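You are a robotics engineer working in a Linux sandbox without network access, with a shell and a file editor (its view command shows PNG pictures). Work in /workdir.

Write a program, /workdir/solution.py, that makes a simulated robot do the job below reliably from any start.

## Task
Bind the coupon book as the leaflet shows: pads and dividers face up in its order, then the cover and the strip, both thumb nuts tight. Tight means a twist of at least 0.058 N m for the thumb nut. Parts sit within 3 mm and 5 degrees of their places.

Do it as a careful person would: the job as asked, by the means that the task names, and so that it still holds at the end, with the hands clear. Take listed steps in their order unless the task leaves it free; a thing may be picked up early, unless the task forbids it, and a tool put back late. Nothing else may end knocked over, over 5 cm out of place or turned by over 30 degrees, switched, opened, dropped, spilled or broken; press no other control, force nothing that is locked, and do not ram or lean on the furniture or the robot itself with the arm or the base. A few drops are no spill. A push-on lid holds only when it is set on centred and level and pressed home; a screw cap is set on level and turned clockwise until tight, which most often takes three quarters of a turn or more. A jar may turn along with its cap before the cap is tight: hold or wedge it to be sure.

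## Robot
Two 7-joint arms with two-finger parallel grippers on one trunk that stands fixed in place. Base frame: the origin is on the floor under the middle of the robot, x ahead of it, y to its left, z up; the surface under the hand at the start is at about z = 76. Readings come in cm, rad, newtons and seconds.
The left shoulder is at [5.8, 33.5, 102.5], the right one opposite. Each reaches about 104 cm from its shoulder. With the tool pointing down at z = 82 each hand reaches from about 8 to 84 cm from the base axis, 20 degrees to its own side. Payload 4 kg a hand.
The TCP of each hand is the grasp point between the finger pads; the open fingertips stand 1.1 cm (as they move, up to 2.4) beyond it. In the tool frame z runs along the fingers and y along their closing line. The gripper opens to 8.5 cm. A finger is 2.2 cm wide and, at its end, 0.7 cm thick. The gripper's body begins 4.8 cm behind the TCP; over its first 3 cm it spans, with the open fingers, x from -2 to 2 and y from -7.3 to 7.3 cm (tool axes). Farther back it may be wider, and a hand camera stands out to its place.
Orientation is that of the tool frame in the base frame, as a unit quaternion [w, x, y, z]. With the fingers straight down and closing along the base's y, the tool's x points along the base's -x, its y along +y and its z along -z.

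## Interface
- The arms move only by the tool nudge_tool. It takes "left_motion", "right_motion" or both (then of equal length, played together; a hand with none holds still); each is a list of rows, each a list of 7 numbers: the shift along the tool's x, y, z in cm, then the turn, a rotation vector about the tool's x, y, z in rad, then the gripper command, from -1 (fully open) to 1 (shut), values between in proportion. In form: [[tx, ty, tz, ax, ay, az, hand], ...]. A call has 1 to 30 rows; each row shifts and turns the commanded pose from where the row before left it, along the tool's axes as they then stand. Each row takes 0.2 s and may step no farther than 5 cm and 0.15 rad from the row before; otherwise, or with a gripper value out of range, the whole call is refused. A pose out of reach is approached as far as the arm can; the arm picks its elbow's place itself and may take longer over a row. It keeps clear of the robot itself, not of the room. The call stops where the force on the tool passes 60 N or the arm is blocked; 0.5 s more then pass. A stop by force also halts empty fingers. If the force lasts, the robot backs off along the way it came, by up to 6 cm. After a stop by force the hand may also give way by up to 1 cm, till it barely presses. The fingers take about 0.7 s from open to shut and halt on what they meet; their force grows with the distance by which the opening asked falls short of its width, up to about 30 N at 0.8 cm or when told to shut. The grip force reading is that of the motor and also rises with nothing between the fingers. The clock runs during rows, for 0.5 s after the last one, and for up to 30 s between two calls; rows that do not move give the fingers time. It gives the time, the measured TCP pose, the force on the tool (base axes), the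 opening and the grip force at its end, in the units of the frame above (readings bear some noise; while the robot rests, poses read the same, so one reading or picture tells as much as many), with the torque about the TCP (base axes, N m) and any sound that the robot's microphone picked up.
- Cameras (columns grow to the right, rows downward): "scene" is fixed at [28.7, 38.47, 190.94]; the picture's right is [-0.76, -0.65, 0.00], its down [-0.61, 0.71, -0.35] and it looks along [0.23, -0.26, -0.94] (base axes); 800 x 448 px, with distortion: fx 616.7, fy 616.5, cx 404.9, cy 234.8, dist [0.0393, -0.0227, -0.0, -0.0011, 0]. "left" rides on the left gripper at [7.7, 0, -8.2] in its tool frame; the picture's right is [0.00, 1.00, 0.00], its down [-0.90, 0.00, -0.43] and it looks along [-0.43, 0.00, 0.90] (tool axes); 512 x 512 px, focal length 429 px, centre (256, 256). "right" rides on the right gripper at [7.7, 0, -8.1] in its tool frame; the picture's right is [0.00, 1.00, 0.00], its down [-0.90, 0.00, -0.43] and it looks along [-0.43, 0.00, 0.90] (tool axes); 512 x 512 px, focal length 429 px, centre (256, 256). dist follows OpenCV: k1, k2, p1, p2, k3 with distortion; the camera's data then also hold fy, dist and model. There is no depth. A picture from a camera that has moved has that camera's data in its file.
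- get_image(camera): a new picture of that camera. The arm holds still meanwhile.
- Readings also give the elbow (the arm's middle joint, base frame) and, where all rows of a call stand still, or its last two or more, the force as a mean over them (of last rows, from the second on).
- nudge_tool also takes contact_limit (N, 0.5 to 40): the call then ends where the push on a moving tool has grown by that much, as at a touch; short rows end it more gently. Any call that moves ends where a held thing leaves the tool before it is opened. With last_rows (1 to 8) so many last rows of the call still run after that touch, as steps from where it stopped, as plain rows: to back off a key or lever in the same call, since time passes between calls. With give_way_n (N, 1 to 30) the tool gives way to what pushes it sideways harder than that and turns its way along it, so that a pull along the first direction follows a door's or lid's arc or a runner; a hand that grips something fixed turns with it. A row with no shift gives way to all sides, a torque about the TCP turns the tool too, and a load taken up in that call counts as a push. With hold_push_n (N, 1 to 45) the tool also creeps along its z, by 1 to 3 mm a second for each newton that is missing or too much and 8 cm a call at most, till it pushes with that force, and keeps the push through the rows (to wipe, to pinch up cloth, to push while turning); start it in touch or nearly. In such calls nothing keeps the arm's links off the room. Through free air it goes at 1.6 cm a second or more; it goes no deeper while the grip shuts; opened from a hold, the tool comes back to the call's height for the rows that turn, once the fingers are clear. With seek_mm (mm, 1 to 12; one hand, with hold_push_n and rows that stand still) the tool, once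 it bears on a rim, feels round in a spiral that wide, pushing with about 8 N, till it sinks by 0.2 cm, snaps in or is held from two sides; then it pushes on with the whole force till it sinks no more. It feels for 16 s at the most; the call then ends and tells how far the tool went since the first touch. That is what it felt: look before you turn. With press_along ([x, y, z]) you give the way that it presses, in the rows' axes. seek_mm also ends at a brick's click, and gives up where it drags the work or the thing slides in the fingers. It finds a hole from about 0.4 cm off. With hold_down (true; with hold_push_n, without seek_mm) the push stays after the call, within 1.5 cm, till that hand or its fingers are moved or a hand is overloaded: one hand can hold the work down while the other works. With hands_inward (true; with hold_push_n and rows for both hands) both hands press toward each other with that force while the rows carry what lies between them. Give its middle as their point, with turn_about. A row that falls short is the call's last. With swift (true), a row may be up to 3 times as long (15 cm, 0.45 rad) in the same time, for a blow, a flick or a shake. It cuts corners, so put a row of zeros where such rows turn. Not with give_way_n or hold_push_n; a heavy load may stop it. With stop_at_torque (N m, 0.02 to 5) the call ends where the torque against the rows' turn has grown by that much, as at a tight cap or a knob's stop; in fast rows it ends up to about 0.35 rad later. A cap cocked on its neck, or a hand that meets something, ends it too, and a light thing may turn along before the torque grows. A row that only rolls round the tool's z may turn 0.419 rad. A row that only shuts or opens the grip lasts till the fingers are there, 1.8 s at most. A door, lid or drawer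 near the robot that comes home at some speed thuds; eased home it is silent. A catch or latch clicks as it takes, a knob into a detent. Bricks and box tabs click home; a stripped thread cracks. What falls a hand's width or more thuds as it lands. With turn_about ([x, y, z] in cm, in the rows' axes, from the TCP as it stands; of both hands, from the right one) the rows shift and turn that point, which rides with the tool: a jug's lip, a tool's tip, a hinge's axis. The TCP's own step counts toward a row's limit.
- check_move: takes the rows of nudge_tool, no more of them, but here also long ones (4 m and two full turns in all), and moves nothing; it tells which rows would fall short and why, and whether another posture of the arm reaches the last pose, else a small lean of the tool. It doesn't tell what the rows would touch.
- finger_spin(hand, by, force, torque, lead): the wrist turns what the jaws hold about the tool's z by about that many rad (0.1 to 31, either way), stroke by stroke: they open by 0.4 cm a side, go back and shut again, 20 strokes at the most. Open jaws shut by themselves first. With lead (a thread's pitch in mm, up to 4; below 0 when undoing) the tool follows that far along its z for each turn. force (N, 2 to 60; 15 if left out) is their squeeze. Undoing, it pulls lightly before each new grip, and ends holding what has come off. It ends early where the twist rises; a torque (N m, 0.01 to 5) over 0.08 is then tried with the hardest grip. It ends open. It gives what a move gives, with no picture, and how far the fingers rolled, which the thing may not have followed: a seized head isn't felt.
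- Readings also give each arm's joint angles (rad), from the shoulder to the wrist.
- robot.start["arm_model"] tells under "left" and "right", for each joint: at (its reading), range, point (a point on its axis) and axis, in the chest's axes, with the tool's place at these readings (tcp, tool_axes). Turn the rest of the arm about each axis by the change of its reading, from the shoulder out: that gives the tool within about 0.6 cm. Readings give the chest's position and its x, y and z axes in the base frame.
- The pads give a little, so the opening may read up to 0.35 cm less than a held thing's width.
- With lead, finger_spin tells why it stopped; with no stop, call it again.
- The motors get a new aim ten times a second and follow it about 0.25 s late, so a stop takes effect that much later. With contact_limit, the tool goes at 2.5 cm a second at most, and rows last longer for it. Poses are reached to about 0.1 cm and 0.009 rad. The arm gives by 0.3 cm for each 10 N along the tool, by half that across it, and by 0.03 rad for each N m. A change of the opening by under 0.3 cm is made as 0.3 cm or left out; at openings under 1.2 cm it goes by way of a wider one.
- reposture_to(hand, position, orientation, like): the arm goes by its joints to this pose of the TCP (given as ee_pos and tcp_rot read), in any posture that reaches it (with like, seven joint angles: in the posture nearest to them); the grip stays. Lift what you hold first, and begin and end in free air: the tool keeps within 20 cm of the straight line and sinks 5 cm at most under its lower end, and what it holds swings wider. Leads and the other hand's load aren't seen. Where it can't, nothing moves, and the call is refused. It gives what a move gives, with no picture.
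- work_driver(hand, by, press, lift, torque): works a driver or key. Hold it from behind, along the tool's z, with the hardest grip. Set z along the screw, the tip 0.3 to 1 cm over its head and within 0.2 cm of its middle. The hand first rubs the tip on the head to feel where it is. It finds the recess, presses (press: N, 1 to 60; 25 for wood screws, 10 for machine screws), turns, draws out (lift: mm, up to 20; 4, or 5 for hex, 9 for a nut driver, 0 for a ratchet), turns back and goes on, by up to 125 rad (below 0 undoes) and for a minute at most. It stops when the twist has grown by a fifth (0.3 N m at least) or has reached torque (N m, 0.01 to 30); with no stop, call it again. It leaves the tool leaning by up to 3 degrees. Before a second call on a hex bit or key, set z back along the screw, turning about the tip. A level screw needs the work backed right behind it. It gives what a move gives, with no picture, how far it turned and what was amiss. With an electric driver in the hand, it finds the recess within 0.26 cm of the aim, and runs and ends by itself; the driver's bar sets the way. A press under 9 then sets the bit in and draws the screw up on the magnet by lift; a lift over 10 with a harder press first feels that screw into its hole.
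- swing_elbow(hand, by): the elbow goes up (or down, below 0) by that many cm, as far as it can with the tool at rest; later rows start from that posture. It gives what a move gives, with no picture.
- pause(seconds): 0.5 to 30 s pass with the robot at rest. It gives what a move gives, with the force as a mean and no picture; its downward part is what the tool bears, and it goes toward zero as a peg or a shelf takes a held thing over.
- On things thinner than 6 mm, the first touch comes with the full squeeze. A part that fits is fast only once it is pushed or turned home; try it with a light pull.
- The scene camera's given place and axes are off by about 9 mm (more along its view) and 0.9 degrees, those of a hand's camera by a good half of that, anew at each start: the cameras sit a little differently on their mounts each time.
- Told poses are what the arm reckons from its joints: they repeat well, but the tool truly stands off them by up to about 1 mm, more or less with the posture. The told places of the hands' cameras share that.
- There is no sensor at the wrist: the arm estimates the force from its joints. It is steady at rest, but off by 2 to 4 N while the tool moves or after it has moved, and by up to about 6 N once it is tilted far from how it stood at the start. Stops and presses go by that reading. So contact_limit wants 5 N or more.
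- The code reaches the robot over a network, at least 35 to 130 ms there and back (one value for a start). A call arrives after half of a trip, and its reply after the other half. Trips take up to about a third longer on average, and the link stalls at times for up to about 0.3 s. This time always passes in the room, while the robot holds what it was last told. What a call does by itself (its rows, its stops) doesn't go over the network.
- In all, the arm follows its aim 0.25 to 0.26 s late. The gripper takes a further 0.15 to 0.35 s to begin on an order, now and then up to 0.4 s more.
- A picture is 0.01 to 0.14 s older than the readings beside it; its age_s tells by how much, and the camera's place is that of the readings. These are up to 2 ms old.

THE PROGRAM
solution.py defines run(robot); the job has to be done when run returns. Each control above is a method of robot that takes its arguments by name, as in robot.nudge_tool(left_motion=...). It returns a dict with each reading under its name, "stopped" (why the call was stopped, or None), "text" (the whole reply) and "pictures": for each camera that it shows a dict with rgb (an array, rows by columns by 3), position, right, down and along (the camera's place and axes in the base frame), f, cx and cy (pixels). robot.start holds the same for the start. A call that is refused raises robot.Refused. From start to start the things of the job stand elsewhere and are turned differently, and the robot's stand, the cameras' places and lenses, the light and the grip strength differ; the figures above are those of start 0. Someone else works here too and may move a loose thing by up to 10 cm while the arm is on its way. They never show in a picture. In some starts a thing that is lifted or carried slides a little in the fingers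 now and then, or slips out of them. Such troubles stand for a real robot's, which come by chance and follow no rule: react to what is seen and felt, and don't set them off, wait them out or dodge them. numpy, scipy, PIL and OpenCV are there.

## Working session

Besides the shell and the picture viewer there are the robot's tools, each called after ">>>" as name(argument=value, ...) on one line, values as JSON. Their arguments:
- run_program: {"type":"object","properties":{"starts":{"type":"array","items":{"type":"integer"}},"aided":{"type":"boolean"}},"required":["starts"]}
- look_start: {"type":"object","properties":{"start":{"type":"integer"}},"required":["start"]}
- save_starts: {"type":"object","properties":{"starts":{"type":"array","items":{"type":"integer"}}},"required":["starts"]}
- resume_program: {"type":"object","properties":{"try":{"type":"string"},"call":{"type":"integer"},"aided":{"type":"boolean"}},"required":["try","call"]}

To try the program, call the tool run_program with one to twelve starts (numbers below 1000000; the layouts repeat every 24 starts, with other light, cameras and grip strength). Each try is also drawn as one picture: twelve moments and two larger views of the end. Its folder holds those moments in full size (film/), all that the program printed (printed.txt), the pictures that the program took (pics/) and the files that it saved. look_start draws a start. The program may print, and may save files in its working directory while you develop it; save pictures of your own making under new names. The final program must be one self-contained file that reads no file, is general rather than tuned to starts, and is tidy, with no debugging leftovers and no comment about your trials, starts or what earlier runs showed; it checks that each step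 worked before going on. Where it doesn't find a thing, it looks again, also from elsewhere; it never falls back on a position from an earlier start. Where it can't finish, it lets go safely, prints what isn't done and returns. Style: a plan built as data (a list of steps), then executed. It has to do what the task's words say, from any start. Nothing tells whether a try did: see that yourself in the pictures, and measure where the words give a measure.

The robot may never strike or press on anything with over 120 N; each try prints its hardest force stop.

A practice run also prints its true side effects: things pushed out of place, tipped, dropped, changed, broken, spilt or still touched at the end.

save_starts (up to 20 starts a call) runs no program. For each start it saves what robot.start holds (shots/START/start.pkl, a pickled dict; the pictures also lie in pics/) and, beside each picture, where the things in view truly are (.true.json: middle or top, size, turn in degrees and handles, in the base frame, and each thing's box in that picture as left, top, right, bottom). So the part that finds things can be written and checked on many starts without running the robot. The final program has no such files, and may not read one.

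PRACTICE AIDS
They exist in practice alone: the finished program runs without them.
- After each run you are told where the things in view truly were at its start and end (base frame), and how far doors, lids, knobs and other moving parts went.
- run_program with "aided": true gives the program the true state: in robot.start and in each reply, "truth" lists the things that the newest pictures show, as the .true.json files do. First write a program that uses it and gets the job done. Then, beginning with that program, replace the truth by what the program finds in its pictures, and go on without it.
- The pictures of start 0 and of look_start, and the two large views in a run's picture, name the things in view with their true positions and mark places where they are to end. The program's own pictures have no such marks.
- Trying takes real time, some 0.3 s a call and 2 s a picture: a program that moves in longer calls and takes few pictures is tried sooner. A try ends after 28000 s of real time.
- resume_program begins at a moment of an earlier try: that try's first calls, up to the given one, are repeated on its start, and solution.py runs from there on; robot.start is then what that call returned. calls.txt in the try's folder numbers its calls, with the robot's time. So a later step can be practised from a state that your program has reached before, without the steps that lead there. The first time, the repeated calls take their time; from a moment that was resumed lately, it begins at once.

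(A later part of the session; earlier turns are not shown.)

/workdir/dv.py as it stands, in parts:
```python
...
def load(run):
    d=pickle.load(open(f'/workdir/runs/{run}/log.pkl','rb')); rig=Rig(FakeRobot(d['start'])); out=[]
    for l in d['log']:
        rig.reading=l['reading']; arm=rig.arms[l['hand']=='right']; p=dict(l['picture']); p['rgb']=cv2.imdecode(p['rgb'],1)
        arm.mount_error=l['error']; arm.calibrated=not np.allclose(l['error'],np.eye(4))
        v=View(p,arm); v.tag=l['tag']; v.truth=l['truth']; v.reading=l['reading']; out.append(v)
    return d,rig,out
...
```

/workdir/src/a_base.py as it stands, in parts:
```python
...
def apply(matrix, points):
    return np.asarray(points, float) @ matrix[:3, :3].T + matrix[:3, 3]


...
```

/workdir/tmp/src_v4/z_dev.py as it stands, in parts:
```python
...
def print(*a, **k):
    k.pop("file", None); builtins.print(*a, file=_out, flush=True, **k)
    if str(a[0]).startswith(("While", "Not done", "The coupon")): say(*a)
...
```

>>> run_program(starts=[16,8,22,9,13,18,21,5], aided=true)

```text
start 16: the program ran to its end; ended at 178 s after 90 calls; force stops 0; side effects: none; picture: runs/032_start16/film.png
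truly, at the start (base frame, cm): blue coupon pad middle [40.0, 23.0, 77.7], turned -90.0 degrees; teal tab divider middle [40.0, 58.4, 77.5], turned -90.0 degrees; green coupon pad middle [48.7, 75.5, 77.7], turned -90.0 degrees; brown tab divider middle [48.7, 5.9, 77.5], turned -90.0 degrees; yellow coupon pad middle [40.0, 6.5, 77.7], turned -90.0 degrees; red tab divider middle [31.3, 74.9, 77.5], turned -90.0 degrees; orange coupon pad middle [31.3, 59.0, 77.7], turned -90.0 degrees; white tab divider middle [48.7, 22.4, 77.5], turned -90.0 degrees; pink coupon pad middle [40.0, 75.5, 77.7], turned -90.0 degrees; floral front cover middle [31.3, 23.0, 77.5], turned -90.0 degrees; binding strip middle [48.7, 59.0, 77.5], turned -90.0 degrees; thumb nut middle [38.9, 44.6, 77.2], turned -71.0 degrees; thumb nut middle [27.1, 39.9, 77.2], turned -32.0 degrees; box lid middle [62.0, 4.0, 85.7], turned -90.0 degrees; back cover middle [44.5, 41.0, 79.3], turned -90.0 degrees; grey work board middle [39.5, 41.0, 76.7], turned -90.0 degrees
truly, at the end (base frame, cm): blue coupon pad middle [40.0, 22.7, 77.7], turned -90.0 degrees; teal tab divider middle [40.0, 58.4, 77.5], turned -90.0 degrees; green coupon pad middle [48.7, 75.5, 77.7], turned -90.0 degrees; brown tab divider middle [48.7, 5.9, 77.5], turned -90.0 degrees; yellow coupon pad middle [40.0, 6.5, 77.7], turned -90.0 degrees; red tab divider middle [31.3, 74.9, 77.5], turned -90.0 degrees; orange coupon pad middle [31.3, 59.0, 77.7], turned -90.0 degrees; white tab divider middle [48.7, 22.4, 77.5], turned -90.0 degrees; pink coupon pad middle [40.0, 75.5, 77.7], turned -90.0 degrees; floral front cover middle [31.3, 23.0, 77.5], turned -90.0 degrees; binding strip middle [48.7, 59.0, 77.5], turned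 -90.0 degrees; thumb nut middle [46.3, 45.0, 82.2], turned -71.0 degrees; thumb nut middle [27.1, 39.9, 77.2], turned -32.0 degrees; grey work board middle [39.5, 41.0, 76.7], turned -90.0 degrees; back cover middle [44.5, 41.0, 79.3], turned -90.0 degrees
truly, parts that move: lemon print bag clip lever turns from 0 (shut) to 20 (open) degrees: -0 at the start, -0 to -0 on the way, -0 at the end
While tightening: the fingers don't bear on the cover.
Not done: tightening.

start 8: the program ran to its end; ended at 368 s after 210 calls; force stops 0; side effects: none; picture: runs/032_start8/film.png
truly, at the start (base frame, cm): blue coupon pad middle [40.0, 23.0, 77.7], turned -90.0 degrees; teal tab divider middle [40.0, 58.4, 77.5], turned -90.0 degrees; green coupon pad middle [48.7, 75.5, 77.7], turned -90.0 degrees; brown tab divider middle [48.7, 5.9, 77.5], turned -90.0 degrees; yellow coupon pad middle [40.0, 6.5, 77.7], turned -90.0 degrees; red tab divider middle [31.3, 74.9, 77.5], turned -90.0 degrees; orange coupon pad middle [31.3, 59.0, 77.7], turned -90.0 degrees; white tab divider middle [48.7, 22.4, 77.5], turned -90.0 degrees; pink coupon pad middle [40.0, 75.5, 77.7], turned -90.0 degrees; floral front cover middle [31.3, 23.0, 77.5], turned -90.0 degrees; binding strip middle [48.7, 59.0, 77.5], turned -90.0 degrees; thumb nut middle [31.2, 31.9, 77.2], turned -76.0 degrees; thumb nut middle [50.5, 41.9, 77.2], turned 140.0 degrees; box lid middle [62.0, 4.0, 85.7], turned -90.0 degrees; long marker cap middle [62.1, 73.2, 77.5], turned 83.0 degrees; back cover middle [44.5, 41.0, 79.3], turned -90.0 degrees
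truly, at the end (base frame, cm): blue coupon pad middle [40.0, 22.9, 77.7], turned -92.0 degrees; teal tab divider middle [40.0, 58.4, 77.5], turned -90.0 degrees; green coupon pad middle [48.7, 75.5, 77.7], turned -90.0 degrees; brown tab divider middle [48.7, 5.9, 77.5], turned -90.0 degrees; yellow coupon pad middle [40.0, 6.5, 77.7], turned -90.0 degrees; red tab divider middle [31.3, 74.9, 77.5], turned -90.0 degrees; orange coupon pad middle [31.3, 59.0, 77.7], turned -90.0 degrees; white tab divider middle [48.7, 22.4, 77.5], turned -90.0 degrees; pink coupon pad middle [40.0, 75.5, 77.7], turned -90.0 degrees; floral front cover middle [31.3, 23.0, 77.5], turned -89.0 degrees; binding strip middle [48.7, 59.0, 77.5], turned -90.0 degrees; thumb nut middle [31.2, 31.9, 77.2], turned -76.0 degrees; thumb nut middle [46.7, 36.5, 81.7], turned -90.0 degrees; grey work board middle [39.5, 41.0, 76.7], turned -90.0 degrees; back cover middle [44.9, 32.6, 79.3], turned 41.0 degrees
The coupon book is bound.

start 22: the program ran to its end; ended at 305 s after 143 calls; force stops 0; side effects: none; picture: runs/032_start22/film.png
truly, at the start (base frame, cm): blue coupon pad middle [45.0, 18.0, 77.7], turned -90.0 degrees; teal tab divider middle [45.0, 53.4, 77.5], turned -90.0 degrees; green coupon pad middle [53.7, 70.5, 77.7], turned -90.0 degrees; brown tab divider middle [53.7, 0.9, 77.5], turned -90.0 degrees; yellow coupon pad middle [45.0, 1.5, 77.7], turned -90.0 degrees; red tab divider middle [36.3, 69.9, 77.5], turned -90.0 degrees; orange coupon pad middle [36.3, 54.0, 77.7], turned -90.0 degrees; white tab divider middle [53.7, 17.4, 77.5], turned -90.0 degrees; pink coupon pad middle [45.0, 70.5, 77.7], turned -90.0 degrees; floral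 front cover middle [36.3, 18.0, 77.5], turned -90.0 degrees; binding strip middle [53.7, 54.0, 77.5], turned -90.0 degrees; thumb nut middle [44.5, 43.9, 77.2], turned -165.0 degrees; thumb nut middle [33.1, 28.2, 77.2], turned 135.0 degrees; long marker cap middle [67.1, 68.2, 77.5], turned 83.0 degrees; box lid middle [67.0, -1.0, 85.7], turned -90.0 degrees; back cover middle [49.5, 36.0, 79.3], turned -90.0 degrees
truly, at the end (base frame, cm): blue coupon pad middle [45.0, 18.0, 77.7], turned -90.0 degrees; teal tab divider middle [45.0, 53.4, 77.5], turned -90.0 degrees; green coupon pad middle [53.7, 70.5, 77.7], turned -90.0 degrees; brown tab divider middle [53.7, 0.9, 77.5], turned -90.0 degrees; yellow coupon pad middle [45.0, 1.5, 77.7], turned -90.0 degrees; red tab divider middle [36.3, 69.9, 77.5], turned -90.0 degrees; orange coupon pad middle [36.3, 54.0, 77.7], turned -90.0 degrees; white tab divider middle [53.7, 17.4, 77.5], turned -90.0 degrees; pink coupon pad middle [45.0, 70.5, 77.7], turned -90.0 degrees; floral front cover middle [36.3, 17.9, 77.5], turned -90.0 degrees; binding strip middle [53.7, 54.0, 77.5], turned -90.0 degrees; thumb nut middle [54.8, 31.3, 81.7], turned -62.0 degrees; thumb nut middle [33.1, 28.2, 77.2], turned 135.0 degrees; grey work board middle [44.5, 36.0, 76.7], turned -90.0 degrees
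While tightening: the fingers lost the thumb nut.
Not done: tightening.

start 9: the program ran to its end; ended at 284 s after 133 calls; force stops 0; side effects: spent spool was pushed out of place; picture: runs/032_start9/film.png
truly, at the start (base frame, cm): blue coupon pad middle [40.0, 18.0, 77.7], turned -90.0 degrees; teal tab divider middle [40.0, 53.4, 77.5], turned -90.0 degrees; green coupon pad middle [48.7, 70.5, 77.7], turned -90.0 degrees; brown tab divider middle [48.7, 0.9, 77.5], turned -90.0 degrees; yellow coupon pad middle [40.0, 1.5, 77.7], turned -90.0 degrees; red tab divider middle [31.3, 69.9, 77.5], turned -90.0 degrees; orange coupon pad middle [31.3, 54.0, 77.7], turned -90.0 degrees; white tab divider middle [48.7, 17.4, 77.5], turned -90.0 degrees; pink coupon pad middle [40.0, 70.5, 77.7], turned -90.0 degrees; floral front cover middle [31.3, 18.0, 77.5], turned -90.0 degrees; binding strip middle [48.7, 54.0, 77.5], turned -90.0 degrees; thumb nut middle [36.3, 36.4, 77.2], turned 120.0 degrees; thumb nut middle [36.3, 29.2, 77.2], turned 47.0 degrees; box lid middle [62.0, -1.0, 85.7], turned -90.0 degrees; gift box middle [62.0, -1.0, 80.8], turned -90.0 degrees; blue card offcut middle [66.0, 13.0, 76.0], turned -28.0 degrees
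truly, at the end (base frame, cm): blue coupon pad middle [40.0, 17.8, 77.7], turned -93.0 degrees; teal tab divider middle [40.0, 53.4, 77.5], turned -90.0 degrees; green coupon pad middle [48.7, 70.5, 77.7], turned -90.0 degrees; brown tab divider middle [48.7, 0.9, 77.5], turned -90.0 degrees; yellow coupon pad middle [40.0, 1.5, 77.7], turned -90.0 degrees; red tab divider middle [31.3, 69.9, 77.5], turned -90.0 degrees; orange coupon pad middle [31.3, 54.0, 77.7], turned -90.0 degrees; white tab divider middle [48.7, 17.4, 77.5], turned -90.0 degrees; pink coupon pad middle [40.0, 70.5, 77.7], turned -90.0 degrees; floral front cover middle [31.3, 18.0, 77.5], turned -89.0 degrees; binding strip middle [48.7, 54.0, 77.5], turned -90.0 degrees; thumb nut middle [36.3, 36.4, 77.2], turned 120.0 degrees; thumb nut middle [47.8, 30.2, 81.7], turned 158.0 degrees; grey work board middle [39.5, 36.0, 76.7], turned -90.0 degrees
While tightening: the fingers lost the thumb nut.
Not done: tightening.

start 13: the program ran to its end; ended at 271 s after 127 calls; force stops 0; side effects: none; picture: runs/032_start13/film.png
truly, at the start (base frame, cm): blue coupon pad middle [40.0, 18.0, 77.7], turned -90.0 degrees; teal tab divider middle [40.0, 53.4, 77.5], turned -90.0 degrees; green coupon pad middle [48.7, 70.5, 77.7], turned -90.0 degrees; brown tab divider middle [48.7, 0.9, 77.5], turned -90.0 degrees; yellow coupon pad middle [40.0, 1.5, 77.7], turned -90.0 degrees; red tab divider middle [31.3, 69.9, 77.5], turned -90.0 degrees; orange coupon pad middle [31.3, 54.0, 77.7], turned -90.0 degrees; white tab divider middle [48.7, 17.4, 77.5], turned -90.0 degrees; pink coupon pad middle [40.0, 70.5, 77.7], turned -90.0 degrees; floral front cover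 middle [31.3, 18.0, 77.5], turned -90.0 degrees; binding strip middle [48.7, 54.0, 77.5], turned -90.0 degrees; thumb nut middle [49.2, 26.9, 77.2], turned 89.0 degrees; box lid middle [62.0, -1.0, 85.7], turned -90.0 degrees; long marker cap middle [62.1, 68.2, 77.5], turned 83.0 degrees; lilac crystal pen middle [65.5, 69.8, 77.4], turned 85.0 degrees; white pencil middle [67.5, 68.7, 77.4], turned 83.0 degrees
truly, at the end (base frame, cm): blue coupon pad middle [40.0, 18.0, 77.7], turned -90.0 degrees; teal tab divider middle [40.0, 53.4, 77.5], turned -90.0 degrees; green coupon pad middle [48.7, 70.5, 77.7], turned -90.0 degrees; brown tab divider middle [48.7, 0.9, 77.5], turned -90.0 degrees; yellow coupon pad middle [40.0, 1.5, 77.7], turned -90.0 degrees; red tab divider middle [31.3, 69.9, 77.5], turned -90.0 degrees; orange coupon pad middle [31.3, 54.0, 77.7], turned -90.0 degrees; white tab divider middle [48.7, 17.4, 77.5], turned -90.0 degrees; pink coupon pad middle [40.0, 70.5, 77.7], turned -90.0 degrees; floral front cover middle [31.2, 17.8, 77.5], turned -92.0 degrees; thumb nut middle [43.1, 33.2, 81.7], turned 2.0 degrees; grey work board middle [39.5, 36.0, 76.7], turned -90.0 degrees; back cover middle [47.0, 35.2, 79.3], turned -177.0 degrees
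truly, parts that move: top right drawer cabinet drawer slides from 0 (shut) to 315 (open) mm: 0 at the start, 0 to 0 on the way, 0 at the end
While tightening: the fingers lost the thumb nut.
Not done: tightening.

start 18: the program ran to its end; ended at 315 s after 145 calls; force stops 0; side effects: none; picture: runs/032_start18/film.png
truly, at the start (base frame, cm): blue coupon pad middle [45.0, 18.0, 77.7], turned -90.0 degrees; teal tab divider middle [45.0, 53.4, 77.5], turned -90.0 degrees; green coupon pad middle [53.7, 70.5, 77.7], turned -90.0 degrees; brown tab divider middle [53.7, 0.9, 77.5], turned -90.0 degrees; yellow coupon pad middle [45.0, 1.5, 77.7], turned -90.0 degrees; red tab divider middle [36.3, 69.9, 77.5], turned -90.0 degrees; orange coupon pad middle [36.3, 54.0, 77.7], turned -90.0 degrees; white tab divider middle [53.7, 17.4, 77.5], turned -90.0 degrees; pink coupon pad middle [45.0, 70.5, 77.7], turned -90.0 degrees; floral front cover middle [36.3, 18.0, 77.5], turned -90.0 degrees; binding strip middle [53.7, 54.0, 77.5], turned -90.0 degrees; thumb nut middle [32.9, 41.3, 77.2], turned -43.0 degrees; thumb nut middle [41.8, 40.4, 77.2], turned -117.0 degrees; box lid middle [67.0, -1.0, 85.7], turned -90.0 degrees; gift box middle [67.0, -1.0, 80.8], turned -90.0 degrees; grey work board middle [44.5, 36.0, 76.7], turned -90.0 degrees
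truly, at the end (base frame, cm): blue coupon pad middle [45.0, 18.1, 77.7], turned -90.0 degrees; teal tab divider middle [45.0, 53.5, 77.5], turned -90.0 degrees; green coupon pad middle [53.7, 70.6, 77.7], turned -90.0 degrees; brown tab divider middle [53.7, 1.0, 77.5], turned -90.0 degrees; yellow coupon pad middle [45.0, 1.6, 77.7], turned -90.0 degrees; red tab divider middle [36.3, 70.0, 77.5], turned -90.0 degrees; orange coupon pad middle [36.3, 54.1, 77.7], turned -90.0 degrees; white tab divider middle [53.7, 17.5, 77.5], turned -90.0 degrees; pink coupon pad middle [45.0, 70.6, 77.7], turned -90.0 degrees; floral front cover middle [36.3, 17.8, 77.5], turned -90.0 degrees; binding strip middle [53.7, 54.1, 77.5], turned -90.0 degrees; thumb nut middle [32.9, 41.4, 77.2], turned -43.0 degrees; thumb nut middle [49.4, 31.4, 81.7], turned 5.0 degrees; grey work board middle [44.5, 36.1, 76.7], turned -90.0 degrees
truly, parts that move: lemon print bag clip lever turns from 0 (shut) to 20 (open) degrees: -0 at the start, -0 to -0 on the way, -0 at the end
While tightening: the fingers lost the thumb nut.
Not done: tightening.

start 21: the program ran to its end; ended at 167 s after 86 calls; force stops 0; side effects: none; picture: runs/032_start21/film.png
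truly, at the start (base frame, cm): blue coupon pad middle [51.6, -4.9, 77.7], turned -135.0 degrees; teal tab divider middle [76.6, 20.1, 77.5], turned -135.0 degrees; green coupon pad middle [94.9, 26.0, 77.7], turned -135.0 degrees; brown tab divider middle [45.7, -23.2, 77.5], turned -135.0 degrees; yellow coupon pad middle [40.0, -16.6, 77.7], turned -135.0 degrees; red tab divider middle [82.2, 37.9, 77.5], turned -135.0 degrees; orange coupon pad middle [70.9, 26.7, 77.7], turned -135.0 degrees; white tab divider middle [57.3, -11.5, 77.5], turned -135.0 degrees; pink coupon pad middle [88.7, 32.2, 77.7], turned -135.0 degrees; floral front cover middle [45.5, 1.2, 77.5], turned -135.0 degrees; binding strip middle [83.2, 14.4, 77.5], turned -135.0 degrees; thumb nut middle [51.1, 9.3, 77.2], turned -63.0 degrees; thumb nut middle [60.7, 20.9, 77.2], turned -88.0 degrees; box lid middle [53.7, -33.9, 85.7], turned -135.0 degrees; grey work board middle [64.0, 8.1, 76.7], turned -135.0 degrees; gift box middle [53.7, -33.9, 80.8], turned -135.0 degrees
truly, at the end (base frame, cm): blue coupon pad middle [51.5, -5.0, 77.7], turned -135.0 degrees; teal tab divider middle [76.6, 20.1, 77.5], turned -135.0 degrees; green coupon pad middle [94.9, 26.0, 77.7], turned -135.0 degrees; brown tab divider middle [45.7, -23.2, 77.5], turned -135.0 degrees; yellow coupon pad middle [40.0, -16.6, 77.7], turned -135.0 degrees; red tab divider middle [82.2, 37.9, 77.5], turned -135.0 degrees; orange coupon pad middle [70.9, 26.7, 77.7], turned -135.0 degrees; white tab divider middle [57.3, -11.5, 77.5], turned -135.0 degrees; pink coupon pad middle [88.7, 32.2, 77.7], turned -135.0 degrees; floral front cover middle [45.5, 1.2, 77.5], turned -135.0 degrees; binding strip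 middle [83.2, 14.4, 77.5], turned -135.0 degrees; thumb nut middle [51.1, 9.3, 77.2], turned -63.0 degrees; thumb nut middle [71.7, 6.1, 82.2], turned -98.0 degrees; box lid middle [53.7, -33.9, 85.7], turned -135.0 degrees
truly, parts that move: top right drawer cabinet drawer slides from 0 (shut) to 315 (open) mm: 0 at the start, 0 to 0 on the way, 0 at the end
While tightening: the fingers don't bear on the cover.
Not done: tightening.

start 5: the program ran to its end; ended at 380 s after 202 calls; force stops 0; side effects: book board is still touched; picture: runs/032_start5/film.png
truly, at the start (base frame, cm): blue coupon pad middle [51.6, 2.1, 77.7], turned -135.0 degrees; teal tab divider middle [76.6, 27.2, 77.5], turned -135.0 degrees; green coupon pad middle [94.9, 33.1, 77.7], turned -135.0 degrees; brown tab divider middle [45.7, -16.1, 77.5], turned -135.0 degrees; yellow coupon pad middle [40.0, -9.5, 77.7], turned -135.0 degrees; red tab divider middle [82.2, 45.0, 77.5], turned -135.0 degrees; orange coupon pad middle [70.9, 33.7, 77.7], turned -135.0 degrees; white tab divider middle [57.3, -4.4, 77.5], turned -135.0 degrees; pink coupon pad middle [88.7, 39.3, 77.7], turned -135.0 degrees; floral front cover middle [45.5, 8.3, 77.5], turned -135.0 degrees; binding strip middle [83.2, 21.4, 77.5], turned -135.0 degrees; thumb nut middle [72.9, 9.8, 77.2], turned 157.0 degrees; thumb nut middle [60.7, 13.9, 77.2], turned -152.0 degrees; box lid middle [53.7, -26.9, 85.7], turned -135.0 degrees; gift box middle [53.7, -26.9, 80.8], turned -135.0 degrees; blue card offcut middle [66.4, -19.8, 76.0], turned -73.0 degrees
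truly, at the end (base frame, cm): blue coupon pad middle [51.6, 2.1, 77.7], turned -137.0 degrees; teal tab divider middle [76.7, 27.2, 77.5], turned -135.0 degrees; green coupon pad middle [94.9, 33.1, 77.7], turned -135.0 degrees; brown tab divider middle [45.7, -16.1, 77.5], turned -135.0 degrees; yellow coupon pad middle [40.0, -9.5, 77.7], turned -135.0 degrees; red tab divider middle [82.2, 45.0, 77.5], turned -135.0 degrees; orange coupon pad middle [70.9, 33.8, 77.7], turned -135.0 degrees; white tab divider middle [57.3, -4.5, 77.5], turned -134.0 degrees; pink coupon pad middle [88.7, 39.3, 77.7], turned -135.0 degrees; floral front cover middle [45.4, 8.2, 77.5], turned -132.0 degrees; binding strip middle [83.2, 21.5, 77.5], turned -135.0 degrees; thumb nut middle [65.9, 7.3, 81.7], turned -71.0 degrees; thumb nut middle [60.8, 14.0, 77.2], turned -152.0 degrees; back cover middle [61.8, 5.7, 79.3], turned -3.0 degrees; grey work board middle [64.0, 15.2, 76.7], turned -135.0 degrees; book leaflet middle [82.9, -5.1, 89.3], turned -142.0 degrees
CRASH ^^^^^^^^^^^^^^^^^^^^^^^^^^^^^^^^^^^^^^^^^^^^^
  File "solution.py", line 2213, in dev_call
    if time.time() - T0 > DEV.get("limit", 6600): raise RuntimeError("out of real time")
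                                                  ^^^^^^^^^^^^^^^^^^^^^^^^^^^^^^^^^^^^^^
RuntimeError: out of real time
```

```bash
cd /workdir; for s in 8 22 9 13 18 5; do echo "## $s"; grep -E "^X|pressed" runs/032_start$s/dev.txt | awk '/^X [0-9] /{ if ($2%4!=0) next} {print}' | cut -c1-150; done; grep pressed runs/032_start16/dev.txt runs/032_start21/dev.txt
```

```text
## 8
   pressed right [41.08, 34.45, 79.0] [-0.9, -5.1, 18.2]
X variant 1 18 left [ 6.81 -3.51  2.43] tilt 63 rel 230 z 82.2 book [44.5, 41.2] -90.0
X 0 [-0.12] rel 99 z 82.2 book [47.2, 41.4] -124.0 t 162.8 real 454
X 4 [-0.05] rel 152 z 82.1 book [47.2, 41.4] -125.0 t 187.8 real 618
X 8 [0.01] rel 206 z 81.9 book [47.2, 41.4] -125.0 t 211.8 real 746
X 10 [-0.13] rel 231 z 81.9 book [47.3, 41.4] -125.0 t 224.3 real 814
X 11 [-0.01] rel 64 z 81.8 book [47.2, 41.5] -125.0 t 230.8 real 860
X 12 [-0.09, -0.12, -0.12, -0.13, -0.14] rel 258 z 81.7 book [47.2, 41.2] -125.0 t 242.4 real 946
X 13 [-0.08, -0.04, -0.05, -0.03, -0.04] rel 230 z 81.7 book [49.8, 34.7] 118.0 t 254.0 real 1019
X 14 [-0.02, -0.04, -0.06, 0.06, -0.08] rel 229 z 81.7 book [44.7, 32.2] 38.0 t 265.0 real 1076
X 15 [0.07, 0.03, -0.07, 0.1, -0.03] rel 230 z 81.7 book [44.8, 32.7] 42.0 t 276.1 real 1137
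X 16 [-0.01, 0.04, -0.06, 0.12, -0.06] rel 229 z 81.7 book [44.7, 32.7] 42.0 t 287.2 real 1207
X   small steps -0.013 idle -0.173
X 17 [-0.01, -0.06, -0.15, -0.05, 0.0, -0.14] rel 230 z 81.7 book [44.8, 32.9] 43.0 t 316.7 real 1382
X   small steps 0.048 idle -0.070
X 18 [0.09, 0.01, -0.05, 0.04, 0.13, -0.04] rel 230 z 81.7 book [44.8, 32.6] 40.0 t 346.5 real 1552
X end rel 229 z 81.7 book [44.9, 32.6] 41.0
## 22
   pressed right [45.8, 29.85, 78.85] [-1.4, -7.3, 29.9]
X variant 1 30 left [ 6.43 -3.81  2.43] tilt 63 rel 275 z 82.2 book [49.5, 36.1] -90.0
X 0 [0.12] rel 144 z 82.2 book [52.1, 36.4] -126.0 t 163.6 real 494
X 4 [0.11] rel 197 z 82.1 book [52.1, 36.2] -126.0 t 188.3 real 652
X 8 [0.08] rel 249 z 81.9 book [52.1, 36.3] -126.0 t 214.2 real 789
X 10 [-0.1] rel 276 z 81.9 book [52.2, 36.4] -127.0 t 226.5 real 879
X 11 [0.08] rel 109 z 81.8 book [52.2, 36.4] -127.0 t 232.8 real 926
X 12 [0.18, 0.21, 0.23, 0.23, 0.25] rel 302 z 81.7 book [52.2, 36.3] -127.0 t 245.4 real 1010
X 13 [-0.02, 0.04, 0.1, 0.1, 0.08] rel 275 z 81.7 book [55.0, 30.0] 125.0 t 256.7 real 1073
X 14 [0.3, 0.15, 0.0, 0.09, 0.03] rel 275 z 81.7 book [51.1, 28.0] 65.0 t 267.8 real 1133
X 15 [0.01, 0.16, 0.12, 0.11, 0.13] rel 275 z 81.7 book [49.2, 26.7] 29.0 t 278.9 real 1197
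## 9
   pressed right [41.05, 29.44, 78.78] [-6.7, -1.9, 29.3]
X variant 1 30 left [ 6.81 -3.51  2.43] tilt 63 rel 127 z 82.2 book [44.5, 36.0] -90.0
X 0 [0.0] rel 355 z 82.2 book [47.2, 36.4] -125.0 t 151.7 real 457
X 4 [0.04] rel 51 z 82.1 book [47.2, 36.4] -126.0 t 177.1 real 631
X 8 [0.1] rel 104 z 81.9 book [47.2, 36.3] -126.0 t 202.2 real 765
X 10 [0.11] rel 131 z 81.9 book [47.2, 36.2] -126.0 t 214.2 real 843
X 11 [0.12] rel 324 z 81.8 book [47.2, 36.2] -126.0 t 220.5 real 896
X 12 [-0.12, -0.08, -0.02, 0.03, 0.14] rel 158 z 81.7 book [47.2, 36.3] -126.0 t 232.6 real 976
X 13 [0.12, 0.08, -0.06, -0.12, -0.06] rel 126 z 81.7 book [50.6, 31.5] 143.0 t 243.7 real 1048
X 14 [0.09, 0.05, -0.04, 0.04, 0.04] rel 126 z 81.7 book [46.9, 28.0] 74.0 t 254.9 real 1114
## 13
   pressed right [40.88, 29.73, 78.72] [2.0, -6.2, 29.5]
X variant 1 30 left [ 6.43 -3.81  2.43] tilt 63 rel 180 z 82.2 book [44.6, 36.0] -90.0
X 0 [-0.11] rel 50 z 82.2 book [47.2, 36.4] -124.0 t 152.0 real 471
X 4 [-0.08] rel 107 z 82.2 book [47.3, 36.5] -125.0 t 177.8 real 632
X 8 [0.1] rel 160 z 82.0 book [47.3, 36.5] -125.0 t 202.9 real 765
X 10 [-0.14] rel 187 z 81.9 book [47.3, 36.5] -125.0 t 215.7 real 857
X 11 [-0.13] rel 20 z 81.9 book [47.3, 36.2] -125.0 t 222.1 real 905
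X 12 [-0.11, 0.08, 0.07, -0.05, -0.12] rel 211 z 81.7 book [47.3, 36.6] -125.0 t 233.6 real 981
X 13 [0.23, 0.18, -0.02, 0.01, -0.07] rel 179 z 81.7 book [49.9, 36.2] -173.0 t 245.0 real 1042
## 18
   pressed left [51.33, 31.99, 84.27] [-2.0, 1.0, 8.7]
   pressed right [45.58, 29.86, 78.8] [-1.8, -12.4, 28.9]
X variant 1 30 left [ 6.43 -3.81  2.43] tilt 63 rel 324 z 82.2 book [49.6, 36.1] -90.0
X 0 [-0.03] rel 190 z 82.2 book [52.2, 36.4] -124.0 t 172.1 real 498
X 4 [0.11] rel 244 z 82.0 book [52.2, 36.3] -125.0 t 197.6 real 648
X 8 [-0.02] rel 295 z 81.9 book [52.2, 36.5] -125.0 t 223.2 real 784
X 10 [0.07] rel 322 z 81.8 book [52.2, 36.5] -125.0 t 235.6 real 875
X 11 [0.09] rel 155 z 81.8 book [52.2, 36.5] -125.0 t 242.1 real 920
X 12 [0.04, 0.13, 0.01, 0.07, 0.05] rel 348 z 81.7 book [52.2, 36.3] -125.0 t 254.4 real 997
X 13 [-0.03, -0.07, -0.05, 0.1, 0.11] rel 324 z 81.7 book [54.9, 29.9] 120.0 t 266.1 real 1057
X 14 [-0.03, 0.12, 0.06, -0.01, -0.12] rel 324 z 81.7 book [48.8, 27.3] 28.0 t 279.3 real 1126
X 15 [-0.2, 0.04, -0.18, 0.1, -0.08] rel 324 z 81.7 book [48.9, 27.7] 31.0 t 290.9 real 1204
## 5
   pressed right [60.14, 9.42, 79.02] [1.0, 1.6, 17.5]
X variant 1 18 left [ 6.81 -3.51  2.43] tilt 63 rel 292 z 82.2 book [67.5, 11.6] -135.0
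X 0 [-0.02] rel 160 z 82.2 book [69.5, 9.8] -170.0 t 183.5 real 520
X 4 [0.16] rel 212 z 82.1 book [69.5, 9.9] -170.0 t 210.8 real 684
X 8 [0.09] rel 264 z 81.9 book [69.5, 9.8] -170.0 t 238.5 real 852
X 10 [0.2] rel 291 z 81.9 book [69.5, 9.8] -171.0 t 252.2 real 954
X 11 [-0.07] rel 123 z 81.8 book [69.6, 9.9] -171.0 t 259.1 real 1000
X 12 [0.16, 0.05, 0.06, 0.05, -0.08] rel 317 z 81.7 book [69.5, 9.9] -171.0 t 271.3 real 1061
X 13 [0.2, 0.06, 0.07, -0.03, -0.01] rel 292 z 81.7 book [67.7, 3.8] 89.0 t 283.6 real 1131
X 14 [0.17, 0.1, 0.05, 0.16, 0.11] rel 292 z 81.7 book [61.4, 5.3] -9.0 t 294.9 real 1208
X 15 [0.07, 0.04, -0.05, 0.16, 0.08] rel 292 z 81.7 book [61.7, 5.6] -4.0 t 307.9 real 1291
X 16 [0.01, 0.08, -0.04, 0.16, 0.01] rel 292 z 81.7 book [61.6, 5.6] -4.0 t 319.6 real 1359
X   small steps 0.152 idle 0.037
X 17 [0.1, 0.09, -0.1, 0.11, 0.17, 0.11] rel 292 z 81.7 book [61.8, 5.6] -4.0 t 349.1 real 1529
X   small steps 0.042 idle 0.063
X 18 [0.05, 0.16, 0.02, 0.17, 0.04, 0.12] rel 292 z 81.7 book [61.8, 5.7] -3.0 t 378.9 real 1695
runs/032_start16/dev.txt:   pressed right [42.27, 34.71, 80.06] [-2.2, -2.2, 29.3]
runs/032_start21/dev.txt:   pressed right [70.98, 5.94, 84.42] [-3.1, -1.4, 7.4]
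runs/032_start21/dev.txt:   pressed right [61.41, 1.8, 80.05] [0.2, 0.3, 29.9]
```

```bash
cd /workdir; cat > tmp/t_spots.py <<'E'
import pickle, numpy as np
from scipy.spatial.transform import Rotation as R
np.set_printoptions(precision=2,suppress=True,linewidth=200)
D={5:(276,352),0:(275,283),4:(266,336),19:(365,356),21:(262,278),22:(293,150),9:(287,170),13:(284,174),18:(251,131),16:(268,178),8:(280,151)}
for s in D:
    d=pickle.load(open(f'runs/031_start{s}/log.pkl','rb'))
    seen=set()
    for e in d['log']:
        if not e['tag'].startswith('tight'): continue
        r=e['reading']; other='left' if e['hand']=='right' else 'right'
        b=[t for t in e['truth'] if 'back' in t['name']]
        if r[other+'_wrist_force'][2]>12 and b and e['tag'] not in seen:
            seen.add(e['tag']); b=b[0]; B=R.from_euler('z',b['yaw'],degrees=True)
            T=R.from_quat(np.roll(r[other+'_tcp_rot'],-1)); tip=np.array(r[other+'_ee_pos'])+T.apply([0,0,2.4])
            k=int('right' in e['tag'])
            print(s,'LR'[k],D[s][k],'turner',e['hand'],'tip',B.inv().apply(tip-[*b['centre'][:2],76.6]),'axis',B.inv().apply(T.apply([0,0,1])),'F',B.inv().apply(r[other+'_wrist_force']),[(t['name'][:6],t['foot_top_z'],t['tilt']) for t in e['truth'] if 'strip' in t['name'] or 'front' in t['name']])
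E
python tmp/t_spots.py | cut -c1-220
```

```text
5 L 276 turner left tip [ 4.75 -1.57  4.82] axis [-0.87  0.24 -0.44] F [ 1.03 -1.5  17.7 ] [('floral', [80.3, 81.2], 2), ('bindin', [80.7, 81.4], 2)]
5 R 352 turner left tip [-5.   -1.34  4.96] axis [-0.46  0.82 -0.33] F [ 3.68  1.98 18.2 ] [('floral', [80.4, 80.8], 1), ('bindin', [80.7, 81.1], 1)]
0 L 275 turner left tip [ 4.67 -1.49  4.73] axis [-0.87  0.24 -0.43] F [-0.92  2.47 18.1 ] [('floral', [80.3, 81.1], 2), ('bindin', [80.7, 81.4], 2)]
0 R 283 turner right tip [-4.85 -1.46  4.88] axis [ 0.82  0.47 -0.33] F [ 0.41  1.   18.6 ] [('floral', [80.4, 80.9], 1), ('bindin', [80.7, 81.2], 1)]
4 L 266 turner right tip [ 4.76 -1.37  4.79] axis [-0.45  0.78 -0.44] F [ 1.2  -6.01 18.1 ] [('floral', [80.4, 80.8], 1), ('bindin', [80.7, 81.1], 1)]
4 R 336 turner right tip [-5.04 -1.52  4.94] axis [ 0.82  0.47 -0.33] F [-0.31 -2.76 18.1 ] [('floral', [80.4, 80.9], 1), ('bindin', [80.7, 81.2], 1)]
19 L 365 turner left tip [ 4.6  -1.56  4.76] axis [-0.87  0.23 -0.43] F [ 5.52  0.85 19.1 ] [('floral', [80.3, 81.0], 2), ('bindin', [80.7, 81.3], 2)]
19 R 356 turner right tip [-4.79 -1.49  4.8 ] axis [ 0.67  0.66 -0.33] F [-1.65 -2.86 18.1 ] [('floral', [80.4, 80.8], 1), ('bindin', [80.7, 81.1], 1)]
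21 L 262 turner left tip [ 4.64 -1.53  4.71] axis [-0.87  0.23 -0.43] F [ 3.16 -2.66 19.2 ] [('floral', [80.3, 81.4], 3), ('bindin', [80.7, 81.6], 3)]
21 R 278 turner right tip [-4.89 -1.51  4.85] axis [ 0.82  0.47 -0.33] F [ 2.3  -1.67 17.9 ] [('floral', [80.4, 80.9], 1), ('bindin', [80.7, 81.1], 1)]
22 L 293 turner left tip [ 4.82 -1.32  4.86] axis [-0.82  0.47 -0.32] F [ 6.9 -1.2 17.7] [('floral', [80.3, 81.0], 1), ('bindin', [80.7, 81.3], 1)]
22 R 150 turner left tip [ 5.29 -2.13  4.93] axis [-0.48  0.82 -0.32] F [ 6.94 -1.3  18.2 ] [('floral', [80.4, 80.8], 0), ('bindin', [80.7, 81.1], 0)]
9 L 287 turner left tip [ 4.62 -1.09  4.76] axis [-0.78  0.45 -0.43] F [ 3.99 -5.33 18.  ] [('floral', [80.4, 80.9], 1), ('bindin', [80.7, 81.2], 1)]
9 R 170 turner left tip [ 5.35 -1.94  4.87] axis [-0.47  0.82 -0.32] F [ 2.58 -7.27 17.7 ] [('floral', [80.4, 80.8], 0), ('bindin', [80.7, 81.1], 0)]
13 L 284 turner left tip [ 4.7  -1.54  4.75] axis [-0.82  0.47 -0.32] F [ 5.4  1.  17.9] [('floral', [80.3, 81.0], 2), ('bindin', [80.7, 81.3], 2)]
13 R 174 turner left tip [ 5.3  -2.11  4.82] axis [-0.47  0.82 -0.32] F [ 4.68  0.66 17.9 ] [('floral', [80.4, 80.8], 0), ('bindin', [80.7, 81.1], 0)]
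18 L 251 turner left tip [ 4.76 -1.3   4.81] axis [-0.83  0.47 -0.31] F [ 8.68 -4.35 17.5 ] [('floral', [80.3, 81.2], 3), ('bindin', [80.7, 81.5], 3)]
18 R 131 turner left tip [ 5.27 -2.31  4.58] axis [-0.47  0.83 -0.32] F [ 6.05 -2.48 17.4 ] [('floral', [80.4, 80.8], 0), ('bindin', [80.7, 81.1], 0)]
16 L 268 turner left tip [ 4.77 -1.44  4.9 ] axis [-0.91  0.25 -0.32] F [ 7.7 -2.1 18.5] [('floral', [80.3, 80.9], 1), ('bindin', [80.7, 81.2], 1)]
16 R 178 turner left tip [ 5.22 -1.9   5.  ] axis [-0.67  0.67 -0.32] F [ 3.13 -4.15 17.3 ] [('floral', [80.4, 80.8], 0), ('bindin', [80.7, 81.1], 0)]
8 L 280 turner left tip [ 4.72 -1.54  4.84] axis [-0.91  0.25 -0.32] F [ 4.76 -2.08 17.5 ] [('floral', [80.3, 81.1], 2), ('bindin', [80.7, 81.4], 2)]
8 R 151 turner left tip [ 5.27 -2.05  4.94] axis [-0.67  0.67 -0.32] F [ 4.56 -1.58 17.7 ] [('floral', [80.4, 80.8], 0), ('bindin', [80.7, 81.1], 0)]
```

```bash
cd /workdir; cat tmp/t_book.py | head -50; sed -n 1,75p src/d_desk.py; grep -n "def cheapest_first" -A16 src/f_plan.py
```

```text
exec(open('/workdir/dv.py').read())
def state(d,i,desk=None):
    S=pickle.loads(d['log'][i]['state']); desk=Desk(); P={p.name:p for p in PARTS}
    desk.board,desk.rails,desk.nuts,desk.nuts_on=S['board'],S['rails'],S['nuts'],S['nuts_on']; desk.stacked=LAYERS[:S['stacked']]; desk.places={P[n]:v for n,v in S['places'].items()}; return desk,S
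def load1(run,idx=None):
    d=pickle.load(open(f'/workdir/runs/{run}/log.pkl','rb')); rig=Rig(FakeRobot(d['start']))
    def get(i):
        l=d['log'][i]; rig.reading=l['reading']; arm=rig.arms[l['hand']=='right']; p=dict(l['picture']); p['rgb']=cv2.imdecode(p['rgb'],1)
        arm.mount_error=l['error']; arm.calibrated=not np.allclose(l['error'],np.eye(4))
        v=View(p,arm); v.tag=l['tag']; v.truth=l['truth']; desk,S=state(d,i)
        if desk.board is not None: v.balance(desk.board)
        return v,desk,S
    return d,rig,get
if __name__=='__main__':
    ims=[]
    for run,i in (('025_start2',61),('025_start14',76),('025_start0',71),('025_start6',66),('025_start4',35),('025_start14',75)):
        d,rig,get=load1(run); v,desk,S=get(i); f=fit(desk.shape(BACK),desk.book,[v],ON_BOARD,NARROW); print(f.support)
        ims.append(draw(v,[(desk.shape(BACK),f.pose,(0,255,0))]))
    sheet(ims,3)


# ---------------------------------------------------------------- the desk

def box(frame, low, high):
    low, high = np.array(low, float), np.array(high, float)
    return frame @ shift(*(low + high) / 2), (high - low) / 2


def part_box(part, placed, height=None):
    return box(placed, (-part.length / 2, -part.width / 2, 0),
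               (part.length / 2 + part.tab, part.width / 2, height or part.thick))


def nut_box(placed):
    return box(placed, (-NUT_RADIUS, -NUT_RADIUS, 0), (NUT_RADIUS, NUT_RADIUS, NUT_HEIGHT))


def hand_boxes(tool, opening):
    """Boxes around the fingers, the gripper's body, the wrist and the camera."""
    slices = finger_slices(opening)
    fingers = [box(tool, (-thick, -outer, back), (thick, outer, front))
               for front, (back, thick, _, outer) in zip(slices[:, 0], slices[1:])]
    return fingers + [box(tool, (-4.4, -4.4, -35), (4.4, 4.4, -7.5)), box(tool, (0, -3.5, -11), (10, 3.5, -7.5))]


def distances(points, boxes):
    """Each point's distance from the nearest box; below zero inside one."""
    frames, halves = (np.array(column) for column in zip(*boxes))
    beyond = np.abs(frames[:, :3, :3].transpose(0, 2, 1) @ (points.T - frames[:, :3, 3:])) - halves[..., None]
    return (np.sqrt((np.maximum(beyond, 0) ** 2).sum(1)) + np.minimum(beyond.max(1), 0)).min(0)


class Desk:
    """Where the things are, as last seen."""

    def __init__(self):
        self.board = None
        self.places = {}
        self.rails = []
        self.nuts = []
        self.stacked = []
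        self.nuts_on = {}
        self.lost_nut = None
        self.astray = set()

    @property
    def book(self):
        return self.places[BACK]

    def seat(self, part):
        """Where the next layer is to lie."""
        return self.book @ shift(0, BACK.hole_y - part.hole_y, stack_height(self.stacked))

    def shape(self, part):
        return book_shape(self.stacked, list(self.nuts_on.items())) if part is BACK else part_shape(part)

    def face(self, part):
        """The card that shows from above where a part lies, and its height over the part's underside."""
        cards = [card for card in self.stacked if card is not STRIP]
        if part is not BACK or not cards:
            return part, 0.0
        return replace(COVER, spine=BRASS) if STRIP in self.stacked else cards[-1], stack_height(cards[:-1])

    def is_seated(self, part):
        error = invert(self.seat(part)) @ self.places[part]
        return np.abs(error[:2, 3]).max() < 0.3 and error[2, 3] < 0.35 and slope(error) < 4.5 and abs(heading(error)) < 3

    def is_threaded(self, part):
        """Whether both of the part's holes lie round the posts."""
        off = np.array([apply(invert(self.post(side, 0)) @ self.places[part], (side * HOLE_X, part.hole_y, 0)) for side in SIDES])
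        return np.abs(off[:, :2]).max() < 0.35 and off[:, 2].max() < POST_HEIGHT - 0.1

    def owner(self, point, margin=0.0):
        """The part that lies under this point, if any."""
86:def cheapest_first(options, rate):
87-    """Yields plans by cost; each option has a cost of its own, and rate lists its plans with what they add."""
88-    plans = []
89-    for cost, option in sorted(options, key=lambda pair: pair[0]):
90-        while plans and plans[0][0] <= cost:
91-            yield plans.pop(0)[1]
92-        plans = sorted(plans + [(cost + extra, plan) for extra, plan in rate(*option)], key=lambda pair: pair[0])
93-    yield from (plan for _, plan in plans)
94-
95-
96-class Planner:
97-    """Chooses how the hands take, put and hold things."""
98-
99-    def __init__(self, rig, desk):
100-        self.rig, self.desk = rig, desk
101-
102-    def strain(self, arm, tools):
```

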